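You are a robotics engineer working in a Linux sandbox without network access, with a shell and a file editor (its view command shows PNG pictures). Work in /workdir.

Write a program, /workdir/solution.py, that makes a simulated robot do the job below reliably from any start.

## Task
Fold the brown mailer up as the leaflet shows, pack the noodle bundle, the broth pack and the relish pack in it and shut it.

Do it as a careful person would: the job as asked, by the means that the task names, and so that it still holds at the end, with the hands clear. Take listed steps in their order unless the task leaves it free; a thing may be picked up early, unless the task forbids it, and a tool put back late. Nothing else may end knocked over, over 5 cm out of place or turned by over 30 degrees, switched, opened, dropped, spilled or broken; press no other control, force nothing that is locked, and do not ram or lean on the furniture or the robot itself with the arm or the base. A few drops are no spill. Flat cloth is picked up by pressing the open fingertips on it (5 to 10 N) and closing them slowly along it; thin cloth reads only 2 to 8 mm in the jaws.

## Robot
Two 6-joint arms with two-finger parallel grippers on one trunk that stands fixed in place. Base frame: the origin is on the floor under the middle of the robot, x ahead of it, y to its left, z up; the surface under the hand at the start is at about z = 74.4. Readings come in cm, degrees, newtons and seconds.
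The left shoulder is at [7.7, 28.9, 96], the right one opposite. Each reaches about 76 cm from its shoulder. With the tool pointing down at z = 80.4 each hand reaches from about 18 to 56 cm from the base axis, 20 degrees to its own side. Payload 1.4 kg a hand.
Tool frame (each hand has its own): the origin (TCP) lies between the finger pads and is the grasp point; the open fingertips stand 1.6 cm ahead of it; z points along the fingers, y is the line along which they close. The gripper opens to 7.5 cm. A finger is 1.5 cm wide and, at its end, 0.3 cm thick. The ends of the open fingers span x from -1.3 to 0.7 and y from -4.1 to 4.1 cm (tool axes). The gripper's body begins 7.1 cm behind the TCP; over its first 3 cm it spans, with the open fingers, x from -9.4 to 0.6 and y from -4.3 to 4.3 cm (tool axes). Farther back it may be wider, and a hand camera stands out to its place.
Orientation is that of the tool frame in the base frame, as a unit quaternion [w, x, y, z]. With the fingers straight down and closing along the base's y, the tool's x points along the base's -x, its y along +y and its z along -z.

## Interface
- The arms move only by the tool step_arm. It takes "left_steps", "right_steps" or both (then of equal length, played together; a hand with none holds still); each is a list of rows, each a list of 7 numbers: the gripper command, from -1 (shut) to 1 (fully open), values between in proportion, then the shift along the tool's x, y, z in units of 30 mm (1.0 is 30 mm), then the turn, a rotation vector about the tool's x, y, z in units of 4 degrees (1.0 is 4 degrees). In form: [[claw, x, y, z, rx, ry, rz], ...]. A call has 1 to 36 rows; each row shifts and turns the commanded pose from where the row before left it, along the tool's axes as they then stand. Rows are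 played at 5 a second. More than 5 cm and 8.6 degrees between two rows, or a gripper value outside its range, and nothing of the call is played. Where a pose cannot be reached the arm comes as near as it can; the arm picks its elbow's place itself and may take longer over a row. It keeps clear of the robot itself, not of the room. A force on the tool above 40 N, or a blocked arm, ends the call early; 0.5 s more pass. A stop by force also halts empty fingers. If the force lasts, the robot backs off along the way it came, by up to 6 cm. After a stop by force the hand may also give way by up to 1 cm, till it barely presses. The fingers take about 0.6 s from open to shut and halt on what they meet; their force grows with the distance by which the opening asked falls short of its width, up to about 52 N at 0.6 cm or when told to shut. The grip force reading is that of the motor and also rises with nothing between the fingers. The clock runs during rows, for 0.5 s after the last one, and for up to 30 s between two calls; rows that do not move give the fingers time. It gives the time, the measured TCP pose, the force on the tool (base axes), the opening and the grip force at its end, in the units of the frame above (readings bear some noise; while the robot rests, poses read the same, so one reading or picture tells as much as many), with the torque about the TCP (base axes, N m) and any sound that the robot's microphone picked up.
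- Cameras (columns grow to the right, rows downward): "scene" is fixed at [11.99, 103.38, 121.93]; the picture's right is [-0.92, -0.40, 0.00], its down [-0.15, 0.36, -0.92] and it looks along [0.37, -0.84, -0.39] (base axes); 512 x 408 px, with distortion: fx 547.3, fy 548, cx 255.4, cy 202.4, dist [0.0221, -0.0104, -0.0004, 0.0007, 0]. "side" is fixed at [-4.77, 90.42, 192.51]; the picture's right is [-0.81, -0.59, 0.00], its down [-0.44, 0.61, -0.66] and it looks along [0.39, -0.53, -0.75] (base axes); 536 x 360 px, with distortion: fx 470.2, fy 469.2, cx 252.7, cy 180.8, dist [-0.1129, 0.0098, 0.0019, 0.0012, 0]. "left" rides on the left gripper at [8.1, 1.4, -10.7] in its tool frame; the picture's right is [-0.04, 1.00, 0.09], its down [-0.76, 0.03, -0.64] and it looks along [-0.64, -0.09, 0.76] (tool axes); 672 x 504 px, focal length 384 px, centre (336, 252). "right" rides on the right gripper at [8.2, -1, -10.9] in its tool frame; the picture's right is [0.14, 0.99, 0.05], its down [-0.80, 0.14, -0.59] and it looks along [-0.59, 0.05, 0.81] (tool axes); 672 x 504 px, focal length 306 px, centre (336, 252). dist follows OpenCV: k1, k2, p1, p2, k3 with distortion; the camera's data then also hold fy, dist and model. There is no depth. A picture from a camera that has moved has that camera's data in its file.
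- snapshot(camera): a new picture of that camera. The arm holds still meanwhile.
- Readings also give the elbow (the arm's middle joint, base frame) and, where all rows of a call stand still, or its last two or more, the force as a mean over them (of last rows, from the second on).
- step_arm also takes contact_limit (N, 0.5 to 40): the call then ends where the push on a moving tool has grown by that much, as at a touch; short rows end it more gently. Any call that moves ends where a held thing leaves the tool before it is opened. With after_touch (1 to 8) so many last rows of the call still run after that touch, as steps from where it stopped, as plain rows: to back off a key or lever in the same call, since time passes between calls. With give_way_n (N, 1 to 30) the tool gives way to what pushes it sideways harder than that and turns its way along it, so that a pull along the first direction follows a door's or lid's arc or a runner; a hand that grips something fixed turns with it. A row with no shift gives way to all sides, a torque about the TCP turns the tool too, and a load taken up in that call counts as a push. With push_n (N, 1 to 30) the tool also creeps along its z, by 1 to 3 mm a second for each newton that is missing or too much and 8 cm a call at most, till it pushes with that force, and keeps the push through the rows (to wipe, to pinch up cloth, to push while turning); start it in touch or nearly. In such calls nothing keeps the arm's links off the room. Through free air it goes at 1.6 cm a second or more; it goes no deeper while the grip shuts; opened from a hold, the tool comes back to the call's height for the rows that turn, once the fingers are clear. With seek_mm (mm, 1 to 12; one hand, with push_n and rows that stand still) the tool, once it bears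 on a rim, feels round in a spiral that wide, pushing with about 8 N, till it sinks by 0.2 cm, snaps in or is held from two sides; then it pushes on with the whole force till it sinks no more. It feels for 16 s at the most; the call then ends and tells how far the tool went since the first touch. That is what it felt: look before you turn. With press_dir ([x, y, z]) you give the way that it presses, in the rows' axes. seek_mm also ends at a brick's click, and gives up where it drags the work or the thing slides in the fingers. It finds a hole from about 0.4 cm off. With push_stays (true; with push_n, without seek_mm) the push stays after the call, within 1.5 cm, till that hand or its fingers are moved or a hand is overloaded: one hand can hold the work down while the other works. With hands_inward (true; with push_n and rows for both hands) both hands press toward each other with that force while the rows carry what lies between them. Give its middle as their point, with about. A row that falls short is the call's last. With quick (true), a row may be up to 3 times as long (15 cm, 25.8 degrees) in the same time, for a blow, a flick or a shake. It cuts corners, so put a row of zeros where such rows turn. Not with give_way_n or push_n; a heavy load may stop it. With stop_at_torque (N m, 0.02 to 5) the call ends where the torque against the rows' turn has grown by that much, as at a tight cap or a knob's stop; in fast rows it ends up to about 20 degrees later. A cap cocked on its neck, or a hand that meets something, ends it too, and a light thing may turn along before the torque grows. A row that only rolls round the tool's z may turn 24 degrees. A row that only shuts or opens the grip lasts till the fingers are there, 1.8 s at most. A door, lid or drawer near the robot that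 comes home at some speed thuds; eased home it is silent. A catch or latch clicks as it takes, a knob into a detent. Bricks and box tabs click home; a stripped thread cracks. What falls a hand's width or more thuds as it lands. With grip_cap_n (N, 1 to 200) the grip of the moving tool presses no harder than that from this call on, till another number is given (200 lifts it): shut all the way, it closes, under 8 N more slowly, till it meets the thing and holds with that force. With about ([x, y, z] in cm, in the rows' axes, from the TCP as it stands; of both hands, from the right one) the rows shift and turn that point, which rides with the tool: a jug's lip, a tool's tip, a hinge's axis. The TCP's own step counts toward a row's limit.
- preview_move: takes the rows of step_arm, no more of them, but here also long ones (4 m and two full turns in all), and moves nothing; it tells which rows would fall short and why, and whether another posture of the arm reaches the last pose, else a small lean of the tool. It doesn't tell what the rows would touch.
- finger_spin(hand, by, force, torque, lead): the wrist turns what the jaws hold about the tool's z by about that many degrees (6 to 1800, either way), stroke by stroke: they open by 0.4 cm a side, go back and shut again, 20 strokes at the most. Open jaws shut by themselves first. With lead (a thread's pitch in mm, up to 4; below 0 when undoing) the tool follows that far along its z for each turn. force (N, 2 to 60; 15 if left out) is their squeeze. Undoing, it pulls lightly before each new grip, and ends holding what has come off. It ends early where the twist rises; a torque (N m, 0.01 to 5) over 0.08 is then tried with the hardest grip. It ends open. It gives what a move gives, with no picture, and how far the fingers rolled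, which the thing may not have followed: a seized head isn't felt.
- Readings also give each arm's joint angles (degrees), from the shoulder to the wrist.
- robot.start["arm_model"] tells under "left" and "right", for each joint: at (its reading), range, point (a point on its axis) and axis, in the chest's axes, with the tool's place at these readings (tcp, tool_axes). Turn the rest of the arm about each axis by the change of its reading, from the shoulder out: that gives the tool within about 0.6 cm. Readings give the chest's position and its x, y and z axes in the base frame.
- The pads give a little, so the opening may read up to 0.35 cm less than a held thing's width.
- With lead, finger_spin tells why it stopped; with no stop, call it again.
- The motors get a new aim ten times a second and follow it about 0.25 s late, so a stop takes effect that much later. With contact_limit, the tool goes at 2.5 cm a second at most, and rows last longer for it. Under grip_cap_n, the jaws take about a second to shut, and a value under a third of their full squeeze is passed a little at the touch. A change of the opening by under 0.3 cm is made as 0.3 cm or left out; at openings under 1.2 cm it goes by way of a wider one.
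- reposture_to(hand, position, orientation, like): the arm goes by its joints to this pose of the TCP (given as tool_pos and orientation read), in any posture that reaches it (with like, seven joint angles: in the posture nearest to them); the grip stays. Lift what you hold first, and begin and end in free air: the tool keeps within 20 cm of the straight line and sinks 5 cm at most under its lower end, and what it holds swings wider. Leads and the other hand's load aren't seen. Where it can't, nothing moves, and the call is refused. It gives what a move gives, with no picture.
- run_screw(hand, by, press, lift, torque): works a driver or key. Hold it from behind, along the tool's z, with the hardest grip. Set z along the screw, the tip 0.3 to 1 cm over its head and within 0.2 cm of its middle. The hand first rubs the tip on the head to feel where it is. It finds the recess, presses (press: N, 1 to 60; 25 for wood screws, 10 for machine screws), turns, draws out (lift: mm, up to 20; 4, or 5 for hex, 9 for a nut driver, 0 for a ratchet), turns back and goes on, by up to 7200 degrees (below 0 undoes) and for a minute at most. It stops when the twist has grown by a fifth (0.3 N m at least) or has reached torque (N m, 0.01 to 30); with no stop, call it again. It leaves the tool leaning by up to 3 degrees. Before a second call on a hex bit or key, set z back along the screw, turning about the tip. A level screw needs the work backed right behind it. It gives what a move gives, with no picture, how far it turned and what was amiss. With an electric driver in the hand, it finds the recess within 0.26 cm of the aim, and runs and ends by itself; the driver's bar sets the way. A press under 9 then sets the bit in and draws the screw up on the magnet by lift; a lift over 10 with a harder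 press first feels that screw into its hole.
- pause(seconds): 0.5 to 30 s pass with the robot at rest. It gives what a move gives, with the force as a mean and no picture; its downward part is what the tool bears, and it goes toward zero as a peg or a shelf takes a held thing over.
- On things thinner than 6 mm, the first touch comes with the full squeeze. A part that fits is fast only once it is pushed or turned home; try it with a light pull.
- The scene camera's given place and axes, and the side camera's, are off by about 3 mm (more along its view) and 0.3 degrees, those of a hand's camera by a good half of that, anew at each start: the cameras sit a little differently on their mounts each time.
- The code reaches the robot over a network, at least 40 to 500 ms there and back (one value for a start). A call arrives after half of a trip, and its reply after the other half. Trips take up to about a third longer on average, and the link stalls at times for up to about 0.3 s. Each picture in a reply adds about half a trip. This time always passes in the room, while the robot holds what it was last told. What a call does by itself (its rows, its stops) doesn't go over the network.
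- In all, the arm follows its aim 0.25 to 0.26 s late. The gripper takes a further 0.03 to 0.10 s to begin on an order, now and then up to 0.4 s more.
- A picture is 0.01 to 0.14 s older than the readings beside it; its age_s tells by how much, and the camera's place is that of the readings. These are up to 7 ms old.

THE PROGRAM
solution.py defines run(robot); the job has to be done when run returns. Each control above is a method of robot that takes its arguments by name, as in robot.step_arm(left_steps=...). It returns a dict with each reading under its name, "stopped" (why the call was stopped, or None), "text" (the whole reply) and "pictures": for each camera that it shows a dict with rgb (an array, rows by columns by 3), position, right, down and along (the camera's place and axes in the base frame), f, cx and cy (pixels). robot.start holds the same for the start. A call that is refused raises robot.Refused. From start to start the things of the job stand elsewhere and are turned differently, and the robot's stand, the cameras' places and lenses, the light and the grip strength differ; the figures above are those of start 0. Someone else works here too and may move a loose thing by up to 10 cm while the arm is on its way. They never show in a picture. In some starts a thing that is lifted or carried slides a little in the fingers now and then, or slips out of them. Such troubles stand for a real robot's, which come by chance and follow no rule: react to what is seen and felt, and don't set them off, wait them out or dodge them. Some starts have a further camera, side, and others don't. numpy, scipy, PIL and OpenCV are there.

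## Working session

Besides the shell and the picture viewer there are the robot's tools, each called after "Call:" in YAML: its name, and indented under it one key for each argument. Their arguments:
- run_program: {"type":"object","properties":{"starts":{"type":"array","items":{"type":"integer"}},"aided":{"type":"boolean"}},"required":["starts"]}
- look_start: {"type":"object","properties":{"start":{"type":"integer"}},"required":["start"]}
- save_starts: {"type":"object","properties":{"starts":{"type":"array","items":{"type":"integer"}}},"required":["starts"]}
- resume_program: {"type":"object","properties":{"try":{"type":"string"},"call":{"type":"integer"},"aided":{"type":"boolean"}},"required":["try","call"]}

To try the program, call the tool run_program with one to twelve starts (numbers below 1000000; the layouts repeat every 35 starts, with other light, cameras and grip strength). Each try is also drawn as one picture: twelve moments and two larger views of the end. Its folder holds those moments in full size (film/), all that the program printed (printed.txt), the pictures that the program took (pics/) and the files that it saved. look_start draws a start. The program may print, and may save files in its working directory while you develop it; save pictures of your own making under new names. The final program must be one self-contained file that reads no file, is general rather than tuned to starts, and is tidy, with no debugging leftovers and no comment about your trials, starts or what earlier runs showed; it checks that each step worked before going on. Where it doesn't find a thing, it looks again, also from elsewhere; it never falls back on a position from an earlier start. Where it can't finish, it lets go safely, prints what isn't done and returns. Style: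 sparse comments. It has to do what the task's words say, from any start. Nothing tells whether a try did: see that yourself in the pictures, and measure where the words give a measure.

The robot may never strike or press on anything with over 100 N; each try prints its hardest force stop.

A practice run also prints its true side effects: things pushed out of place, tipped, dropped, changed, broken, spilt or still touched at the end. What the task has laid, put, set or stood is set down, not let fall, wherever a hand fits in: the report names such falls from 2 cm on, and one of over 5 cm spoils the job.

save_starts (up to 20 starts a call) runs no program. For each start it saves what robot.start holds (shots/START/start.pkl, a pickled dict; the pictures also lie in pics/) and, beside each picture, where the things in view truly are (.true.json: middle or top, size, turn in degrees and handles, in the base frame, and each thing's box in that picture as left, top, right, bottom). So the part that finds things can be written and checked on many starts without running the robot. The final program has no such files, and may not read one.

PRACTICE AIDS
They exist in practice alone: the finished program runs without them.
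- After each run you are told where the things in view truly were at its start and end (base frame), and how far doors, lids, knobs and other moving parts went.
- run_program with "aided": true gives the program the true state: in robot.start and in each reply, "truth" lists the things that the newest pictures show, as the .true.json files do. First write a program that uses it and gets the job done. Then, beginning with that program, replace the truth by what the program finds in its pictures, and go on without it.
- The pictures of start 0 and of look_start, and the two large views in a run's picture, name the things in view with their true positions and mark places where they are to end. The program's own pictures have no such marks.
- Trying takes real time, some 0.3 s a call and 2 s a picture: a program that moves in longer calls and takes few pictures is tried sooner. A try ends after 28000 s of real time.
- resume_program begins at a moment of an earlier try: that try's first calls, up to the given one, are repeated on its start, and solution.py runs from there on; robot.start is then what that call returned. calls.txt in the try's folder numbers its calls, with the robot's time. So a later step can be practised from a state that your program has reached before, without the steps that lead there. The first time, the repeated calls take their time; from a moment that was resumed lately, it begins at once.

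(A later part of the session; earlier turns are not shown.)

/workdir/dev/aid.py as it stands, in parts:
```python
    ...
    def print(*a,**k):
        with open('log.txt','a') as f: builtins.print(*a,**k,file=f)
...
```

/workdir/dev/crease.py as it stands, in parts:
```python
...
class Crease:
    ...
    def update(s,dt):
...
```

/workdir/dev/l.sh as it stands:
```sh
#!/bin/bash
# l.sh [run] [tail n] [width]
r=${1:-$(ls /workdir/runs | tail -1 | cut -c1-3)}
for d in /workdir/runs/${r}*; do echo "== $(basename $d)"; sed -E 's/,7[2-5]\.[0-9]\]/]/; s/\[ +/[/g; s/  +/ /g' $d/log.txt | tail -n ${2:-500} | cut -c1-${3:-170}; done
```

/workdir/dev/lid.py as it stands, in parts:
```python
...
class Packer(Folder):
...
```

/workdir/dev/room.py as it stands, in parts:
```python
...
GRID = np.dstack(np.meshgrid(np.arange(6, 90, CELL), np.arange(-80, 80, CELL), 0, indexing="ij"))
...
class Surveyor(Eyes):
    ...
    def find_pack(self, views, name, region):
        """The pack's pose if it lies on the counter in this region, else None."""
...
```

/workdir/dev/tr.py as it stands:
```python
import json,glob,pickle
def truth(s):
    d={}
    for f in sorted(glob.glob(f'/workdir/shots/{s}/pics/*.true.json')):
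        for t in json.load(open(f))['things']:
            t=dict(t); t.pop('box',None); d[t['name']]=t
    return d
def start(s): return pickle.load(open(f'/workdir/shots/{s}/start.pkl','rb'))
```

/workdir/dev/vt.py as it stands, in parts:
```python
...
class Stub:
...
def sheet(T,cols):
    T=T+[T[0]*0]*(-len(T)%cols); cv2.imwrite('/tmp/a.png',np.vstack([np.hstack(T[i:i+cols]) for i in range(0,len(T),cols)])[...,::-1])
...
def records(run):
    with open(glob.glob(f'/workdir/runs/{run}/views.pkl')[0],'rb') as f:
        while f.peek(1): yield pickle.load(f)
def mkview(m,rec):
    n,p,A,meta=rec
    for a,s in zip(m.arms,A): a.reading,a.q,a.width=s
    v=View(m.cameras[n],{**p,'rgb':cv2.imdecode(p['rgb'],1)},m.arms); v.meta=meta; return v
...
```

Call:
run_program:
  starts: [7,28,18]
  aided: true

```text
start 7: the program ran to its end; ended at 603 s after 390 calls; force stops 0; side effects: kit box right back ear is still touched; kit box left dust is still touched; kit box left inner is still touched; picture: runs/053_start7/film.png
truly, at the start (base frame, cm): brown mailer middle [38.1, 10.5, 75.0], turned -102.0 degrees; noodle bundle middle [30.3, -18.6, 75.7], turned -50.0 degrees; brown mailer inside top [38.5, 10.4, 75.1], turned -102.0 degrees; broth pack middle [52.0, 48.5, 75.6], turned 17.0 degrees; relish pack middle [38.9, -39.1, 75.6], turned -151.0 degrees; brown mailer right inner wall middle [33.7, -9.5, 75.0], turned to 0.0 degrees (shut 90.0, open 0.0); brown mailer right wall top middle [34.5, -6.1, 75.0], turned to 0.0 degrees (shut 90.0, open 0.0); brown mailer right outer wall middle [35.2, -2.7, 75.0], turned to -0.0 degrees (shut 90.0, open 0.0); brown mailer right front ear middle [26.7, 0.0, 75.0], turned to -0.0 degrees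 (shut 90.0, open 0.0); brown mailer right back ear middle [44.1, -3.8, 75.0], turned to 0.0 degrees (shut 90.0, open 0.0); brown mailer front wall middle [29.3, 12.4, 75.0], turned to 0.0 degrees (shut 90.0, open 0.0); brown mailer left front ear middle [32.1, 24.7, 75.0], turned to -0.0 degrees (shut 90.0, open 0.0); brown mailer left outer wall middle [41.0, 23.6, 75.0], turned to -0.0 degrees (shut 90.0, open 0.0); brown mailer right lid wing middle [53.2, -4.7, 75.0], turned to 0.0 degrees (shut 90.0, open 0.0); brown mailer left wall top middle [41.7, 27.0, 75.0], turned to 0.0 degrees (shut 90.0, open 0.0); brown mailer back wall middle [47.0, 8.5, 75.0], turned to -0.0 degrees (shut 90.0, open 0.0)
truly, at the end (base frame, cm): brown mailer middle [38.7, -4.0, 75.0], turned -79.0 degrees; noodle bundle middle [48.0, -47.8, 75.7], turned -23.0 degrees; brown mailer inside top [39.1, -3.9, 75.1], turned -79.0 degrees; broth pack middle [52.0, 48.5, 75.6], turned 17.0 degrees; relish pack middle [33.1, -44.3, 75.6], turned 152.0 degrees; brown mailer right back ear middle [43.9, -12.3, 78.0], turned to 108.5 degrees (shut 90.0, open 0.0); brown mailer right front ear middle [37.0, -15.7, 78.3], turned to 63.7 degrees (shut 90.0, open 0.0); brown mailer left outer wall middle [36.4, 7.4, 77.9], turned to 66.1 degrees (shut 90.0, open 0.0); brown mailer left wall top middle [36.2, 8.6, 81.1], turned to 25.5 degrees (shut 90.0, open 0.0); brown mailer right outer wall middle [41.4, -17.2, 75.0], turned to 0.5 degrees (shut 90.0, open 0.0); brown mailer left back ear middle [40.0, 6.5, 78.0], turned to 87.7 degrees (shut 90.0, open 0.0); brown mailer left inner wall middle [36.2, 8.4, 84.5], turned to 2.4 degrees (shut 90.0, open 0.0); brown mailer right lid wing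 middle [46.9, -14.1, 87.1], turned to 1.1 degrees (shut 90.0, open 0.0); brown mailer back wall middle [44.5, -2.8, 78.1], turned to 89.5 degrees (shut 90.0, open 0.0); brown mailer right wall top middle [42.0, -20.7, 75.0], turned to 0.5 degrees (shut 90.0, open 0.0); brown mailer left front ear middle [28.7, 6.4, 77.8], turned to -33.6 degrees (shut 90.0, open 0.0)
truly, parts that move: brown mailer right inner wall turns from 90 (shut) to 0 (open) degrees: 0 at the start, 0 to 0.2 on the way, 0.2 at the end; brown mailer right wall top turns from 90 (shut) to 0 (open) degrees: 0 at the start, 0 to 0.5 on the way, 0.5 at the end; brown mailer right outer wall turns from 90 (shut) to 0 (open) degrees: -0 at the start, -1.5 to 1.2 on the way, 0.5 at the end; brown mailer right front ear turns from 90 (shut) to 0 (open) degrees: -0 at the start, -54.9 to 134.4 on the way, 63.7 at the end; brown mailer right back ear turns from 90 (shut) to 0 (open) degrees: 0 at the start, -2.6 to 147 on the way, 108.5 at the end; brown mailer front wall turns from 90 (shut) to 0 (open) degrees: 0 at the start, -21.3 to 154.1 on the way, 82.2 at the end; brown mailer left front ear turns from 90 (shut) to 0 (open) degrees: -0 at the start, -68.4 to 0.2 on the way, -33.6 at the end; brown mailer left outer wall turns from 90 (shut) to 0 (open) degrees: -0 at the start, -0.9 to 89.8 on the way, 66.1 at the end

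start 28: the program ran to its end; ended at 128 s after 104 calls; force stops 0; side effects: none; picture: runs/053_start28/film.png
truly, at the start (base frame, cm): brown mailer middle [36.1, 10.8, 75.0], turned 146.0 degrees; noodle bundle middle [39.7, 40.9, 75.7], turned 74.0 degrees; brown mailer inside top [35.9, 10.5, 75.2], turned 146.0 degrees; broth pack middle [22.8, -35.1, 75.7], turned -88.0 degrees; relish pack middle [22.6, -23.0, 75.7], turned 170.0 degrees; brown mailer tuck flap middle [21.2, -11.1, 75.0], turned to -0.0 degrees (shut 90.0, open 0.0); brown mailer lid middle [26.0, -4.0, 75.0], turned to -0.0 degrees (shut 90.0, open 0.0); brown mailer right outer wall middle [24.9, 18.4, 75.0], turned to -0.0 degrees (shut 90.0, open 0.0); brown mailer left lid wing middle [35.5, -10.5, 75.0], turned to 0.0 degrees (shut 90.0, open 0.0); brown mailer right wall top middle [22.1, 20.4, 75.0], turned to -0.0 degrees (shut 90.0, open 0.0); brown mailer right front ear middle [30.7, 25.3, 75.0], turned to -0.0 degrees (shut 90.0, open 0.0); brown mailer right inner wall middle [19.2, 22.3, 75.0], turned to -0.0 degrees (shut 90.0, open 0.0); brown mailer right back ear middle [20.7, 10.6, 75.0], turned to 0.0 degrees (shut 90.0, open 0.0); brown mailer front wall middle [41.2, 18.3, 75.0], turned to 0.0 degrees (shut 90.0, open 0.0); brown mailer back wall middle [31.0, 3.3, 75.0], turned to -0.0 degrees (shut 90.0, open 0.0); brown mailer right lid wing middle [16.4, 2.4, 75.0], turned to 0.0 degrees (shut 90.0, open 0.0)
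truly, at the end (base frame, cm): brown mailer middle [36.1, 10.8, 75.0], turned 146.0 degrees; noodle bundle middle [39.1, 45.3, 75.7], turned 26.0 degrees; brown mailer inside top [35.9, 10.5, 75.2], turned 146.0 degrees; broth pack middle [22.8, -35.1, 75.7], turned -88.0 degrees; relish pack middle [22.6, -23.0, 75.7], turned 170.0 degrees; brown mailer tuck flap middle [21.2, -11.1, 75.0], turned to -0.0 degrees (shut 90.0, open 0.0); brown mailer right front ear middle [30.7, 25.3, 75.0], turned to -0.0 degrees (shut 90.0, open 0.0); brown mailer left lid wing middle [35.5, -10.5, 75.0], turned to 0.0 degrees (shut 90.0, open 0.0); brown mailer front wall middle [41.2, 18.3, 75.0], turned to 0.0 degrees (shut 90.0, open 0.0); brown mailer lid middle [26.0, -4.0, 75.0], turned to -0.0 degrees (shut 90.0, open 0.0); brown mailer right wall top middle [22.1, 20.4, 75.0], turned to -0.0 degrees (shut 90.0, open 0.0); brown mailer right outer wall middle [24.9, 18.4, 75.0], turned to -0.0 degrees (shut 90.0, open 0.0); brown mailer right inner wall middle [19.2, 22.3, 75.0], turned to -0.0 degrees (shut 90.0, open 0.0); brown mailer left back ear middle [41.5, -3.6, 75.0], turned to 0.0 degrees (shut 90.0, open 0.0); mailer leaflet middle [72.5, 29.1, 88.2], turned -108.0 degrees; brown mailer right lid wing middle [16.4, 2.4, 75.0], turned to 0.0 degrees (shut 90.0, open 0.0)
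truly, parts that move: brown mailer tuck flap turns from 90 (shut) to 0 (open) degrees: -0 at the start, -0 to -0 on the way, -0 at the end; brown mailer lid turns from 90 (shut) to 0 (open) degrees: -0 at the start, -0 to -0 on the way, -0 at the end; brown mailer right outer wall turns from 90 (shut) to 0 (open) degrees: -0 at the start, -0 to -0 on the way, -0 at the end; brown mailer left lid wing turns from 90 (shut) to 0 (open) degrees: 0 at the start, 0 to 0 on the way, 0 at the end; brown mailer right wall top turns from 90 (shut) to 0 (open) degrees: -0 at the start, -0 to -0 on the way, -0 at the end; brown mailer right front ear turns from 90 (shut) to 0 (open) degrees: -0 at the start, -0 to -0 on the way, -0 at the end; brown mailer right inner wall turns from 90 (shut) to 0 (open) degrees: -0 at the start, -0 to -0 on the way, -0 at the end; brown mailer right back ear turns from 90 (shut) to 0 (open) degrees: 0 at the start, 0 to 0 on the way, 0 at the end

start 18: the program ran to its end; ended at 555 s after 390 calls; force stops 0; side effects: kit box right back ear is still touched; kit box left dust is still touched; kit box left inner is still touched; picture: runs/053_start18/film.png
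truly, at the start (base frame, cm): brown mailer middle [44.2, 10.8, 73.2], turned -65.0 degrees; noodle bundle middle [53.5, 44.3, 73.9], turned -89.0 degrees; brown mailer inside top [44.6, 11.0, 73.4], turned -65.0 degrees; broth pack middle [39.3, -26.9, 73.8], turned -101.0 degrees; relish pack middle [57.8, -17.4, 73.8], turned 165.0 degrees; brown mailer left wall top middle [37.2, 26.3, 73.2], turned to 0.0 degrees (shut 90.0, open 0.0); brown mailer left outer wall middle [38.6, 23.1, 73.2], turned to -0.0 degrees (shut 90.0, open 0.0); brown mailer left inner wall middle [35.7, 29.4, 73.2], turned to 0.0 degrees (shut 90.0, open 0.0); brown mailer left front ear middle [30.9, 18.6, 73.2], turned to -0.0 degrees (shut 90.0, open 0.0); brown mailer left back ear middle [47.1, 26.0, 73.2], turned to 0.0 degrees (shut 90.0, open 0.0); brown mailer front wall middle [36.0, 7.1, 73.2], turned to 0.0 degrees (shut 90.0, open 0.0); brown mailer back wall middle [52.5, 14.6, 73.2], turned to -0.0 degrees (shut 90.0, open 0.0); brown mailer left lid wing middle [55.8, 28.8, 73.2], turned to 0.0 degrees (shut 90.0, open 0.0); brown mailer right front ear middle [41.3, -4.4, 73.2], turned to -0.0 degrees (shut 90.0, open 0.0); brown mailer lid middle [60.5, 18.3, 73.2], turned to -0.0 degrees (shut 90.0, open 0.0); brown mailer right outer wall middle [49.8, -1.5, 73.2], turned to -0.0 degrees (shut 90.0, open 0.0)
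truly, at the end (base frame, cm): brown mailer middle [39.5, -4.1, 73.2], turned -80.0 degrees; noodle bundle middle [53.5, 44.3, 73.9], turned -89.0 degrees; brown mailer inside top [39.9, -4.1, 73.4], turned -80.0 degrees; broth pack middle [37.4, -43.0, 73.8], turned 157.0 degrees; relish pack middle [51.6, -42.9, 73.8], turned 164.0 degrees; brown mailer right back ear middle [44.5, -12.6, 76.2], turned to 107.4 degrees (shut 90.0, open 0.0); brown mailer left outer wall middle [37.5, 7.3, 76.1], turned to 65.5 degrees (shut 90.0, open 0.0); brown mailer left wall top middle [37.3, 8.6, 79.3], turned to 26.3 degrees (shut 90.0, open 0.0); brown mailer right outer wall middle [41.9, -17.4, 73.2], turned to 0.5 degrees (shut 90.0, open 0.0); brown mailer left back ear middle [41.0, 6.4, 76.2], turned to 87.9 degrees (shut 90.0, open 0.0); brown mailer right lid wing middle [47.4, -14.5, 85.3], turned to 0.5 degrees (shut 90.0, open 0.0); brown mailer left inner wall middle [37.4, 8.4, 82.7], turned to 2.4 degrees (shut 90.0, open 0.0); brown mailer right front ear middle [33.9, -17.4, 76.0], turned to -35.2 degrees (shut 90.0, open 0.0); brown mailer right wall top middle [42.5, -20.9, 73.3], turned to 0.1 degrees (shut 90.0, open 0.0); brown mailer back wall middle [45.4, -3.1, 76.4], turned to 89.9 degrees (shut 90.0, open 0.0); brown mailer left front ear middle [29.7, 6.4, 76.0], turned to -36.9 degrees (shut 90.0, open 0.0)
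truly, parts that move: brown mailer left wall top turns from 90 (shut) to 0 (open) degrees: 0 at the start, -0.1 to 48.6 on the way, 26.3 at the end; brown mailer left outer wall turns from 90 (shut) to 0 (open) degrees: -0 at the start, -0.7 to 89.5 on the way, 65.5 at the end; brown mailer left inner wall turns from 90 (shut) to 0 (open) degrees: 0 at the start, 0 to 13.9 on the way, 2.4 at the end; brown mailer left front ear turns from 90 (shut) to 0 (open) degrees: -0 at the start, -69.3 to -0 on the way, -36.9 at the end; brown mailer left back ear turns from 90 (shut) to 0 (open) degrees: 0 at the start, 0 to 148 on the way, 87.9 at the end; brown mailer front wall turns from 90 (shut) to 0 (open) degrees: 0 at the start, -22.8 to 158 on the way, 82.5 at the end; brown mailer back wall turns from 90 (shut) to 0 (open) degrees: -0 at the start, -0 to 138.9 on the way, 89.9 at the end; brown mailer left lid wing turns from 90 (shut) to 0 (open) degrees: 0 at the start, -3.8 to 1.2 on the way, -3.8 at the end
```

```bash
cd /workdir/dev; ./l.sh 053_start28 3; ./l.sh 053_start7 | sed -n '11,75p'; ./l.sh 053_start18 | grep -A14 '^\*back_wall'
```

```text
== 053_start28
*noodle False [38.6 45.4] 27 [39.1, 45.3] 26.0 0 0.97
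*broth True [7.9 -37.8] 48 [22.8, -35.1] -88.0 0 0.53
FAILED the broth pack could not be taken t128 box[36.1,10.8]146/0
*moved e(-0.1,-0.0,0) t182 box[38.1,10.5]-102/0
slid t193 box[39.9,-0.6]-119/0 |l [-10.7 0.6 0.7] F[-4 -4 12] |r [16.4 8.4 0.5] F[-6 -1 9]
*slide_blank e(0.0,0.0,0) t195 box[39.9,-0.6]-119/0
*moved e(-0.1,0.0,0) t200 box[39.9,-0.6]-119/0
slid t208 box[39.3,-2.1]-122/0 |l [-12. -8.9 0.6] F[-3 -4 10] |r [13.9 8.9 0.7] F[-6 0 11]
*slide_blank e(-0.0,0.1,-0) t210 box[39.3,-2.1]-122/0
squeeze t234 box[39.3,-2.1]-122/0 |r [4.9 -8.4 -0.1] F[0 -3 29] w7.18/13
rocked t240 box[39.3,-2.1]-122/0 F33 |r [4.3 -7.8 2.1] F[1 -2 30] w6.77/8
*pinch_up e(-0.0,-0.1,0) t244 box[39.7,-2.4]-122/0 F13
squeeze t260 box[39.6,-2.3]-122/0 |r [5. -8.6 -0.1] F[1 -1 28] w6.43/7
rocked t266 box[39.8,-2.4]-122/0 F65 |r [4.3 -7.5 3. ] F[0 -3 20] w5.53/6
*pinch_up e(0.0,-0.0,0) t271 box[39.8,-2.4]-122/0 F34
*grab_front e(-0.2,0.0,-0) t281 box[40.3,-2.3]-123/3 F84 B3
*grab_front e(0.1,0.0,-0) t291 box[40.6,-2.4]-124/0 F88 B-0
closed t291 box[40.6,-2.4]-124/0 |r [7.4 -5.9 0.7] F[0 1 4] w0.25/24
*tow e(-0.3,0.2,-1) t298 box[31.6,4.7]-108/2 F86 B2 RBe1 Ro1
up t312 box[35.6,2.9,80.8]-105/69 F6 B65 lid3 Lw1 |r [8.1 2.6 11.7] F[3 -4 1] w0.25/24 |l [-7.1 11.5 -0.1] F[0 0 21]
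up t314 box[39.6,1.9,80.5]-105/110 F-14 B110 Ro0 lid1 |r [7.6 10.9 11.5] F[3 -2 7] w0.29/26 |l [-7.1 11.5 -0.1] F[0 -1 22]
left t319 box[40.1,2.1,80.6]-108/110 LFe-1 Lo-1 |r [7.3 10.9 11.5] F[2 -1 5] w0.25/24
beyond t321 box[41.7,1.8,79.7]-109/128 F-21 B127 Rw1 |r [7. 13.8 9.8] F[3 -1 4] w0.25/24
turned t324 box[39.1,-3.2,79.2]-132/134 F-20 B134 RBe0 |r [6.6 13.2 8.8] F[-3 1 3] w0.23/23
to 131 t325 box[39.4,-3.7,79.2]-132/138 F-17 B135 lid2 |r [6.8 13.8 8.6] F[1 -1 3] w0.23/24
to 137 t327 box[39.7,-4.0,79.2]-132/144 B137 RBe-1 Ro-1 lid7 |r [6.8 14.8 8.1] F[1 -1 6] w0.23/24
to 143 t329 box[40.0,-4.3,79.2]-133/150 F-16 B138 RBe-2 lid11 |r [6.7 15.6 7.5] F[2 0 7] w0.25/24
over t338 box[40.0,-4.3,79.3]-133/150 |r [6.7 15.6 7.5] F[1 0 6] w0.25/23
back t341 box[37.1,-1.3,81.4]-132/79 F-3 B76 RBe1 lid1 |r [6.5 4.7 12.5] F[0 0 -1] w0.23/23
*back_wall e(-0.1,-0.0,-0) t346 box[38.4,5.1]-110/1 F87 B68 Ro0
*tow e(-0.0,0.2,-0) t352 box[39.7,1.4]-90/3 F85
behind t368 box[39.8,1.3]-89/0 F48 Lo1 |r [5.5 -10.4 3.7] F[0 0 0]
over t388 box[39.8,1.3]-89/0 F154 LFe-55 RFe-55 |r [5.5 -1.1 3. ] F[0 -5 9] |l [-5. 2.5 0.4] F[-1 0 22]
*crease_front e(-0.2,-0.1,0) t395 box[39.8,1.3]-89/0 F91 LFe-27 RFe-27
*take_front e(-0.3,-0.1,0) t406 box[39.9,1.3]-89/0 F90
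behind t412 box[40.0,1.4]-89/0 RFe-31 |r [15. -8. 2.6] F[4 -2 4]
half t419 box[39.9,1.5]-89/0 RFe70 |r [11.9 -0.3 2.6] F[2 0 0]
over t431 box[39.2,1.0]-92/0 RFe134 |r [5.2 -2. 2.9] F[-1 2 -2]
*ear e(-0.2,0.1,1) dRFe25 t434 box[39.3,1.0]-91/0 RFe63 B69
behind t442 box[39.4,1.0]-90/0 |r [14.5 8.7 2.8] F[0 1 0]
half t449 box[39.3,1.1]-90/0 RBe77 B91 |r [11.3 2.6 3.3] F[2 0 1]
over t457 box[39.6,1.1]-90/0 B71 RBe147 |r [6.5 4.3 3.1] F[1 -2 0]
*ear e(-0.1,-0.0,0) dRBe5 t460 box[39.6,1.1]-90/0 RBe83
*take_front e(-0.1,-0.1,0) t475 box[39.7,1.1]-90/0
behind t481 box[39.7,1.1]-90/0 LFe-32 |l [-14.5 -7.6 2.7] F[-1 0 2]
half t488 box[39.7,1.1]-90/0 LFe-27 |l [-11.3 -1.8 2.6] F[-1 -2 1]
over t495 box[39.7,1.1]-90/0 |l [-6.5 -3.7 2.7] F[1 -1 -1]
*ear e(-0.1,-0.1,0) dLFe114 t497 box[39.7,1.1]-90/0
behind t505 box[39.7,1.1]-90/0 |l [-14.4 8.6 2.8] F[0 1 -1]
half t513 box[39.6,1.1]-90/0 LBe76 B91 |l [-11.2 2.5 3.4] F[-1 2 0]
over t521 box[39.6,1.1]-90/0 B70 LBe149 |l [-6.5 4.4 3. ] F[-1 -1 0]
*ear e(-0.0,-0.0,0) t524 box[39.6,1.1]-90/0 LBe85
under t536 box[39.7,1.3,76.4]-90/14 |l [-22.3 -1.7 0.4] F[-1 1 0]
roll t542 box[39.7,1.2]-90/0 LFe-30 Lo56 Lt7 Li6 |l [-16.9 -2. 6.9] F[-1 1 0]
roll t545 box[39.7,1.2]-90/0 LFe-68 LBe94 Lo90 Lt41 Li12 |l [-9.2 -1.7 6.2] F[-2 0 -1]
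roll t548 box[39.7,1.2]-90/0 LFe-34 LBe85 Lo44 Lt18 Li1 |l [-18.7 -2.1 5.9] F[0 -2 1] w4.90/0
*raise_side e(0.0,-0.3,1) t548 box[39.7,1.2]-90/0
*prop_back e(0.1,-0.2,1) t554 box[39.7,1.2]-90/0
ear held t564 box[39.8,1.2]-90/0 RBe89 |r [10.1 3.4 5.3] F[1 0 0] w0.20/55
*prop_back e(0.0,0.0,0) t566 box[39.8,1.2]-90/0 B88
roll t570 box[39.8,1.2]-90/0 LBe86 Lo59 |l [-16.2 -2.1 7.1] F[0 0 1]
roll t573 box[37.7,-1.0]-76/0 LBe89 RBe103 Lo83 Lt34 Li7 Lw-3 |l [-11. 2.8 6.4] F[-2 0 0]
roll t576 box[38.6,-2.8]-80/0 B89 RBe105 Lo74 Lt18 Li1 |l [-13.8 2.4 4.5] F[-5 0 2]
closing t580 box[39.0,-4.4]-81/0 F82 LBe87 RBe108 Lo59 Lt19 |l [-18.5 2.4 2.3] F[-15 -2 7]
shut t585 box[39.1,-4.3]-81/0 Lo58 |l [-18. 2.3 1.9] F[-11 1 2]
down t587 box[38.9,-4.0]-79/0 LBe86 Lo46 Lt47 Li13 |l [-17.5 1.3 0.5] F[-7 0 11]
shut t592 box[38.8,-3.8]-79/0 LBe88 Lo63 Lt28 Li4 |l [-16.9 1.5 0.8] F[-5 1 -2]
down t595 box[38.8,-3.9]-79/0 Lo64 |l [-17.6 1. 0.4] F[-7 -1 11]
*back_wall e(-0.1,-0.0,-0) t325 box[38.0,4.8]-109/0 F89 B67 Ro1
*tow e(-0.1,0.2,-0) t330 box[39.7,1.2]-90/1 F88
behind t346 box[39.6,1.1]-89/0 F50 LBe0 |r [5.8 -10. 3. ] F[1 -2 0]
over t364 box[39.6,1.1]-89/0 F158 LFe-68 RFe-68 |r [6. -1.2 2.1] F[0 -4 8] |l [-4.5 2.4 0. ] F[-1 -1 26]
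*crease_front e(0.1,-0.2,0) t371 box[39.6,1.1]-89/0 F93 LFe-35 RFe-35
*take_front e(-0.1,-0.2,0) t380 box[39.6,1.1]-89/0 F90
behind t385 box[39.6,1.1]-89/0 |r [14.9 -7.4 2.3] F[1 1 0]
half t391 box[39.6,1.1]-89/0 |r [11.8 -1.5 2. ] F[1 -2 0]
over t398 box[39.6,1.1]-89/0 |r [7.1 -3.5 2. ] F[0 -1 0]
*ear e(-0.0,-0.1,0) dRFe123 t400 box[39.6,1.1]-89/0
behind t407 box[39.6,1.1]-89/0 |r [14.8 8.7 2.2] F[0 2 -2]
half t414 box[39.6,1.1]-89/0 B86 RBe80 |r [11.5 2.8 2.7] F[2 2 1]
over t421 box[39.6,1.1]-89/0 B70 RBe152 |r [6.8 4.5 2.4] F[2 -1 1]
*ear e(-0.1,-0.7,2) OVERRIDE t424 box[39.6,1.1]-89/0 RBe86
*take_front e(-0.1,-0.3,1) t437 box[40.0,1.1]-89/0
```

```bash
cd /workdir/dev; cat >> vt.py <<'EOF'
def states(path):
    with open(path,'rb') as f:
        while f.peek(1): yield pickle.load(f)
def looks(run):
    """yields (m, meta, views) for each look after the survey"""
    from itertools import groupby
    run=glob.glob(f'/workdir/runs/{run}')[0].split('/')[-1]
    m=Packer(Stub(start(0))); t,K,C=next(states(f'/workdir/runs/{run}/kept.pkl')); m.__dict__.update(K)
    for n,c in m.cameras.items(): c.errors[:],c.card,c.counter=C[n]
    for n,g in groupby(records(run),lambda r:r[3].get('n')):
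        if n: g=list(g); yield m,g[0][3],lambda: [mkview(m,r) for r in g]
EOF
cat > /tmp/v1.py <<'EOF'
from vt import *
for m,M,V in looks('053_start28'):
    if M['pack']=='broth':
        V=V(); T=[cv2.resize((v.rgb*(.6+.4*v.clear[...,None])).clip(0,255).astype('u1'),(448,336)) for v in V]
        P=m.find_pack(V,'broth',np.linalg.norm(GRID[...,:2]-(22.8,-35),axis=2)<5); print(P,m.last[0]); T.append(cv2.resize(np.dstack([(m.last[1][:84,60:172][::-1,::-1]*120+128).astype('u1')]*3),(448,336)))
sheet(T,3)
EOF
./py /tmp/v1.py
```

```text
[[  0.03   1.     0.    21.87]
 [ -1.     0.03   0.   -35.27]
 [  0.     0.     1.    75.23]
 [  0.     0.     0.     1.  ]] 0.5054842
```

View /tmp/a.png

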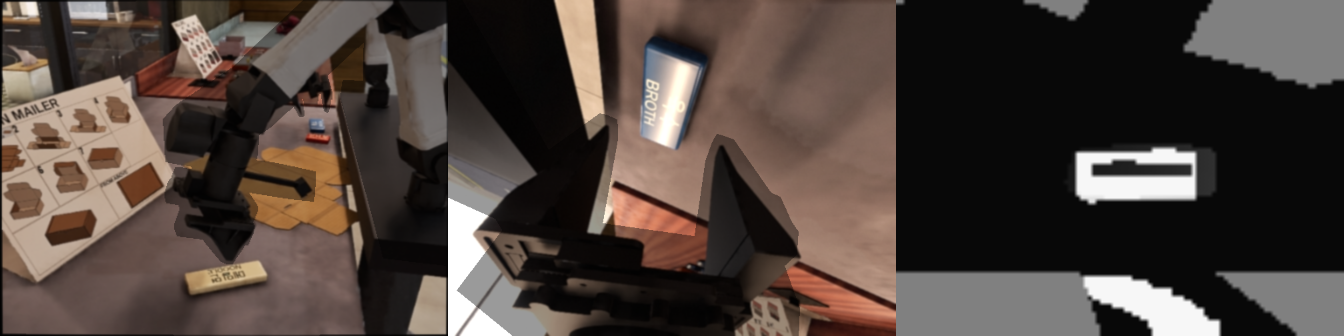

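```bash
cd /workdir/dev && wc -l *.py && cat core.py
```

```text
    81 aid.py
   177 arr.py
    51 base0.py
     6 body.py
    50 boxm.py
    16 coll.py
    33 coll2.py
   328 core.py
    20 crease.py
    44 e1.py
    28 e2.py
    27 e3.py
    30 e4.py
    32 e5.py
    35 e6.py
    21 e7.py
    18 err1.py
    29 err2.py
   258 eye.py
    71 flat.py
     5 fm.py
   345 fold.py
     3 lg.py
   136 lid.py
   132 lid_v1.py
   147 lid_v2.py
    22 maps.py
    30 plan.py
     9 q.py
    18 reach.py
    23 rect.py
   153 room.py
    35 rs.py
   183 sim.py
    14 st.py
    17 t1.py
     4 t2.py
    50 t3.py
    16 top.py
     8 tr.py
    54 vt.py
    12 wr.py
    13 x.py
  2784 total
import re
from itertools import islice, product

import cv2
import numpy as np
from scipy.optimize import least_squares
from scipy.spatial.transform import Rotation as Rot

UP = np.array([0.0, 0.0, 1.0])


class Failed(Exception):
    pass


# ---------------------------------------------------------------- geometry

def unit(v):
    v = np.asarray(v, float)
    return v / np.linalg.norm(v)


def sin(deg):
    return np.sin(np.radians(deg))


def cos(deg):
    return np.cos(np.radians(deg))


def wrap(deg):
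    return (deg + 180) % 360 - 180


def pose(p=(0, 0, 0), R=None):
    T = np.eye(4)
    T[:3, 3] = p
    if R is not None:
        T[:3, :3] = R
    return T


def turn(rotvec, about=(0, 0, 0)):
    R = cv2.Rodrigues(np.radians(np.asarray(rotvec, float)))[0]
    return pose(about - R @ about, R)


def rotvec(R):
    return Rot.from_matrix(R[:3, :3]).as_rotvec(degrees=True)


def inv(T):
    return pose(-T[:3, :3].T @ T[:3, 3], T[:3, :3].T)


def apply(T, points):
    return np.asarray(points, float) @ T[:3, :3].T + T[:3, 3]


def heading(T):
    return np.degrees(np.arctan2(T[1, 0], T[0, 0]))


def flat_pose(x, y, z, yaw):
    return pose((x, y, z)) @ turn(yaw * UP)


def tool(p, z, x):
    z = unit(z)
    x = unit(x - z * (z @ x))
    return pose(p, np.c_[x, np.cross(z, x), z])


def hand(p, facing, pitch=0, roll=0):
    """Fingers down with the camera towards `facing`; then their tips swing that way by pitch, to its left by roll."""
    return pose(p) @ turn(facing * UP) @ turn([roll, 0, 0]) @ turn([0, -pitch, 0]) @ turn([180, 0, 0])


def blend(A, B, t):
    T = A @ turn(t * rotvec(inv(A) @ B))
    T[:3, 3] = (1 - t) * A[:3, 3] + t * B[:3, 3]
    return T


def gap(A, B):
    return np.linalg.norm(A[:3, 3] - B[:3, 3]), np.linalg.norm(rotvec(inv(A) @ B))


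# ---------------------------------------------------------------- arms

TIP = pose((0, 0, 1.6))
LIMITS = np.array([[-148, 173], [-88, 118], [16, 175], [-88, 88], [2, 178], [-118, 118]], float)
UPPER_ARM, FOREARM, ELBOW_BEND, WRIST = 26.4, 25.22, 13.76, 7.4
STIFFNESS = np.array([7500, 7500, 7500, 1000, 1000, 1000], float)  # N cm per radian
WRIST_TO_TIP, CAMERA = np.array([4.39, 0.0, 18.23]), np.array([9.5, 0.0, -13.5])


class Arm:
    """Kinematics of one arm. All poses are those of the point between the fingertips."""

    def __init__(self, name, side):
        self.name, self.side = name, side
        self.root = np.array([6.0, 30.0 * side, 96.0])
        self.errors = np.zeros(14)  # joint zeros, the mount's place, the camera's place, the mount's tilt

    @property
    def mount(self):
        return pose(self.errors[6:9]) @ turn([*self.errors[12:], 0], self.root)

    def chain(self, q):
        """The tip's pose, and points along the links."""
        a = -self.side * q[0]
        out, across = np.array([cos(a), sin(a), 0]), np.array([-sin(a), cos(a), 0])
        u, f, d, x0 = (sin(t) * out + cos(t) * UP for t in
                       (q[1], q[1] + q[2] - ELBOW_BEND, sum(q[1:4]), sum(q[1:4]) + 90))
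        b, r = self.side * (q[4] - 90), -self.side * q[5]
        z, y0 = cos(b) * d + sin(b) * across, cos(b) * across - sin(b) * d
        R = np.array([cos(r) * x0 + sin(r) * y0, cos(r) * y0 - sin(r) * x0, z]).T
        elbow = self.root + 2 * out + UPPER_ARM * u
        wrist = elbow + FOREARM * f + WRIST * d
        crook = elbow + 6 * (sin(q[1] + q[2]) * UP - cos(q[1] + q[2]) * out)
        return pose(wrist + R @ WRIST_TO_TIP, R), [self.root, elbow, crook, wrist - WRIST * d, wrist - 6 * x0, wrist, wrist + 7 * z]

    def forward(self, q):
        return self.chain(q)[0]

    def inverse(self, T):
        x, z = T[:3, 0], T[:3, 2]
        w = apply(T, -WRIST_TO_TIP) - self.root
        a = np.arctan2(w[1], w[0])
        out, across = np.array([np.cos(a), np.sin(a), 0]), np.array([-np.sin(a), np.cos(a), 0])
        pitch = np.arctan2(z @ out, z[2]) % (2 * np.pi)
        u, v = w @ out - WRIST * np.sin(pitch) - 2, w[2] - WRIST * np.cos(pitch)
        c = (u * u + v * v - UPPER_ARM ** 2 - FOREARM ** 2) / (2 * UPPER_ARM * FOREARM)
        bend = np.arccos(max(c, -1)) if c < 1 else 1 - c
        q2 = np.arctan2(u, v) - np.arctan2(FOREARM * np.sin(bend), UPPER_ARM + FOREARM * np.cos(bend))
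        q3 = bend + np.radians(ELBOW_BEND)
        q5 = np.pi / 2 + self.side * np.arcsin(np.clip(z @ across, -1, 1))
        x0 = np.cos(pitch) * out - np.sin(pitch) * UP
        q6 = self.side * np.arctan2(x0 @ T[:3, 1], x0 @ x)
        return np.degrees([-self.side * a, q2, q3, pitch - q2 - q3, q5, q6])

    def true_pose(self, q):
        return self.mount @ self.forward(q + self.errors[:6])

    def joints_for(self, T):
        return self.inverse(inv(self.mount) @ T) - self.errors[:6]

    def parts(self):
        """(corners, thickness) of convex pieces that enclose the arm."""
        T, links = self.now, apply(self.mount, self.chain(self.q + self.errors[:6])[1])
        finger = np.array([(-0.5, 0, 0), (0.5, 0, 0), (0.5, 0.4, 0), (-5, 0, -4.4), (-5, 1.5, -4.4), (0.6, 0, -7), (0.6, 2, -7)])
        slide = np.array(list(product((-9.3, 0.6), (0, 1.9), (-5, -7.2))))
        hand_ = [(part + (0, self.width / 2, 0)) * (1, s, 1) for part in (finger, slide) for s in (1, -1)]
        hand_.append(list(product((-9.4, 0.6), (-4.5, 4.5), (-8.2, -10))))
        return ([(np.linspace(a, b, 6), 3.2) for a, b in zip(links, links[1:])] + [(apply(T, p), 0.4) for p in hand_]
                + [(apply(T, np.linspace((0, 0, -13.5), CAMERA, 4)), 1.8)])

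    def margin(self, T):
        q = self.joints_for(T)
        x, _, z = apply(T, [-WRIST_TO_TIP, CAMERA]).T
        clear = np.hypot(np.maximum(0, x - 14), np.maximum(0, abs(z - 86.8) - 2.5)) - [7.4, 2]
        return min((q - LIMITS[:, 0]).min(), (LIMITS[:, 1] - q).min(), 6 * clear.min())

    def jacobian(self, q, at=(0, 0, 0)):
        tip = apply(self.forward(q), at)
        return np.array([apply(self.forward(q + 0.1 * e), at) - tip for e in np.eye(6)]).T / np.radians(0.1)

    def loaded(self, T, force, at=(0, 0, 0)):
        """The pose to command so that, at T, the soft joints push with this force at this point of the tool."""
        q = self.joints_for(T)
        return self.true_pose(q + np.degrees(self.jacobian(q + self.errors[:6], at).T @ force / STIFFNESS))

    def push(self, lead=None):
        """The force with which the tip pushes when the command leads the joints by this much."""
        lead = self.q_aim - self.q if lead is None else lead
        weight = np.sqrt(STIFFNESS)
        return np.linalg.lstsq(self.jacobian(self.q).T / weight[:, None], np.radians(lead) * weight, rcond=None)[0]

    def row(self, q0, q1, opening):
        D = TIP @ inv(self.forward(q0)) @ self.forward(q1) @ inv(TIP)
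        return [float(v) for v in (opening / 3.75 - 1, *D[:3, 3] / 3, *rotvec(D) / 4)]

    def read(self, reply):
        w, x, y, z = reply[self.name + "_orientation"]
        self.reading = pose(reply[self.name + "_tool_pos"], Rot.from_quat([x, y, z, w]).as_matrix()) @ TIP
        self.q = self.inverse(self.reading)
        self.force = np.array(reply[self.name + "_ft_force"], float)
        self.width = reply[self.name + "_grip_width"]

    @property
    def now(self):
        return self.true_pose(self.q)

    @property
    def aim(self):
        return self.true_pose(self.q_aim)


class Motion:
    def __init__(self, robot):
        self.robot = robot
        self.left, self.right = self.arms = Arm("left", 1), Arm("right", -1)
        self.heard = ""
        self.take(robot.start)
        for arm in self.arms:
            arm.q_aim, arm.opening, arm.synced = arm.q, min(arm.width, 7.5), True

    def take(self, reply):
        self.reply = reply
        self.heard += " ".join(re.findall(r"heard:.*", reply["text"]))
        for arm in self.arms:
            arm.read(reply)

    def rows(self, tracks):
        """Yields, for each arm, a row and the joint angles that it leads to."""
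        aims = {arm: arm.q_aim for arm in tracks}
        for i in range(max(map(len, tracks.values()))):
            goals = {arm: track[min(i, len(track) - 1)] for arm, track in tracks.items()}
            size = max(np.divide(gap(arm.forward(aims[arm]), arm.forward(q)), (4, 8)).max() for arm, (q, _) in goals.items())
            for left in range(int(size) + 1, 0, -1):
                before, aims = aims, {arm: q + (goals[arm][0] - q) / left for arm, q in aims.items()}
                yield {arm: (arm.row(before[arm], q, goals[arm][1]), q) for arm, q in aims.items()}

    def play(self, tracks, **options):
        """Plays, for each arm, a list of (joint angles, opening). Tells whether it was played to its end."""
        rows = self.rows(tracks)
        while call := list(islice(rows, 36)):
            self.take(self.robot.step_arm(**{arm.name + "_steps": [row[arm][0] for row in call] for arm in tracks}, **options))
            text = self.reply["text"]
            end = re.search(r"row (\d+)", text)
            for arm, (row, q) in call[int(end[1]) - 1 if end else -1].items():
                arm.q_aim, arm.opening = arm.q if "now the measured one" in text else q, 3.75 * (row[0] + 1)
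                arm.synced &= not end and not self.reply["stopped"]
            if "left the tool" in text:
                return False
            if "now the measured one" in text:
                raise Failed("a hand met too much resistance")
            if end and any(np.greater(gap(arm.aim, arm.true_pose(call[-1][arm][1])), (1.5, 10)).any() for arm in tracks):
                raise Failed("a move fell short")
        return True

    def allowed(self, arm, *poses):
        """Whether the arm can go through these poses without meeting the robot."""
        stops = [arm.q_aim, *map(arm.joints_for, poses)]
        rows = [arm.row(q, q + (b - a) / 6, 7.5) for a, b in zip(stops, stops[1:]) for q in np.linspace(a, b, 6, endpoint=False)]
        return "short" not in self.robot.preview_move(**{arm.name + "_steps": rows})["text"]

    def resync(self, arm):
        """Sets the commanded pose anew; the hand has to be in free air."""
        T = arm.reading @ inv(TIP)
        x, y, z, w = Rot.from_matrix(T[:3, :3]).as_quat()
        arm.q_aim, arm.synced = arm.q, True
        self.take(self.robot.reposture_to(hand=arm.name, position=T[:3, 3].tolist(), orientation=[w, x, y, z]))

    def line(self, arm, poses, speed=2.0, opening=None):
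        opening = arm.opening if opening is None else opening
        track, A = [], arm.aim
        for B in poses:
            d, a = gap(A, B)
            n = int(max(d / speed, a / min(7, 4 * speed)) - 1e-6) + 1
            for i in range(1, n + 1):
                T = blend(A, B, i / n)
                if arm.margin(T) < 0:
                    raise Failed(f"the {arm.name} hand cannot reach {T[:3, 3].round(1)} {arm.joints_for(T).round()}")
                track.append((arm.joints_for(T), opening))
            A = B
        return track

    def sweep(self, arm, T, opening=None):
        opening = arm.opening if opening is None else opening
        if arm.margin(T) < 0:
            raise Failed(f"the {arm.name} hand cannot reach {T[:3, 3].round(1)} {arm.joints_for(T).round()}")
        if not arm.synced:
            self.resync(arm)
        q0, q1 = arm.q_aim, arm.joints_for(T)
        probes = [arm.forward(q) for q in np.linspace(q0, q1, 9)]
        n = int(8 * max(max(d / 3.5, a / 7.5) for d, a in map(gap, probes, probes[1:]))) + 1
        return [(q, opening) for q in np.linspace(q0, q1, n + 1)[1:]]

    def move(self, arm, *poses, speed=2.0, opening=None):
        return self.play({arm: self.line(arm, poses, speed, opening)})

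    def swing(self, arm, T, opening=None):
        return self.play({arm: self.sweep(arm, T, opening)})

    def stages(self, arm, posture, *stages, **options):
        """Plays the (joint angles, opening) that posture gives while its arguments glide from stage to stage."""
        for part in zip(stages, stages[1:]):
            self.play({arm: [posture(*p) for p in np.linspace(*part, 9)[1:]]}, **options)
            note(self, 'stage', arm)

    def wait(self, seconds):
        self.take(self.robot.pause(seconds=seconds))

    def grip(self, arm, opening, force=200):
        self.play({arm: [(arm.q_aim, opening)]}, grip_cap_n=force)

    def release(self, arm, opening):
        self.move(arm, arm.now)
        self.grip(arm, opening)
        arm.synced = False

    def follow(self, arm, path, first, last, most=10, stride=1.5, force=0.0, brace=None):
        """Leads the tip along path(first..last) against a load, pushing as hard as that takes. Tells how far it got."""
        ts = np.linspace(first, last + 0.2 * (last - first), 121)
        points = np.array([path(t)[:3, 3] for t in ts])
        way = np.r_[0, np.linalg.norm(np.diff(points, axis=0), axis=1).cumsum()]
        ahead = np.gradient(points, way, axis=0)
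        i, stalls = 0, 0
        while way[100] - way[i] > 0.15 and stalls < 2:
            j = min(100, np.searchsorted(way, way[i] + stride))
            goals = {arm: arm.loaded(path(ts[j]), force * ahead[j])}
            goals.update({holder: holder.loaded(T, -0.7 * force * ahead[j]) for holder, T in (brace or {}).items()})
            self.play({mover: self.line(mover, [T], 1) for mover, T in goals.items()})
            before, i = i, min(119, np.linalg.norm(points - arm.now[:3, 3], axis=1).argmin())
            give = ((ahead[j] @ arm.jacobian(arm.q)) ** 2 / STIFFNESS).sum()
            stalls += force >= most and i <= before + 1
            force = np.clip(force + 0.8 * (way[j] - way[i]) / give, 0, most)
        return ts[i]

    def settle(self, arm, T, tolerance=0.12, tries=3):
        """Shifts the command till the tip rests at T in spite of the joints' friction."""
        for _ in range(tries):
            miss = (T - arm.now)[:3, 3]
            if np.abs(miss).max() < tolerance:
                break
            self.move(arm, pose(0.8 * miss.clip(-1, 1)) @ arm.aim)
```

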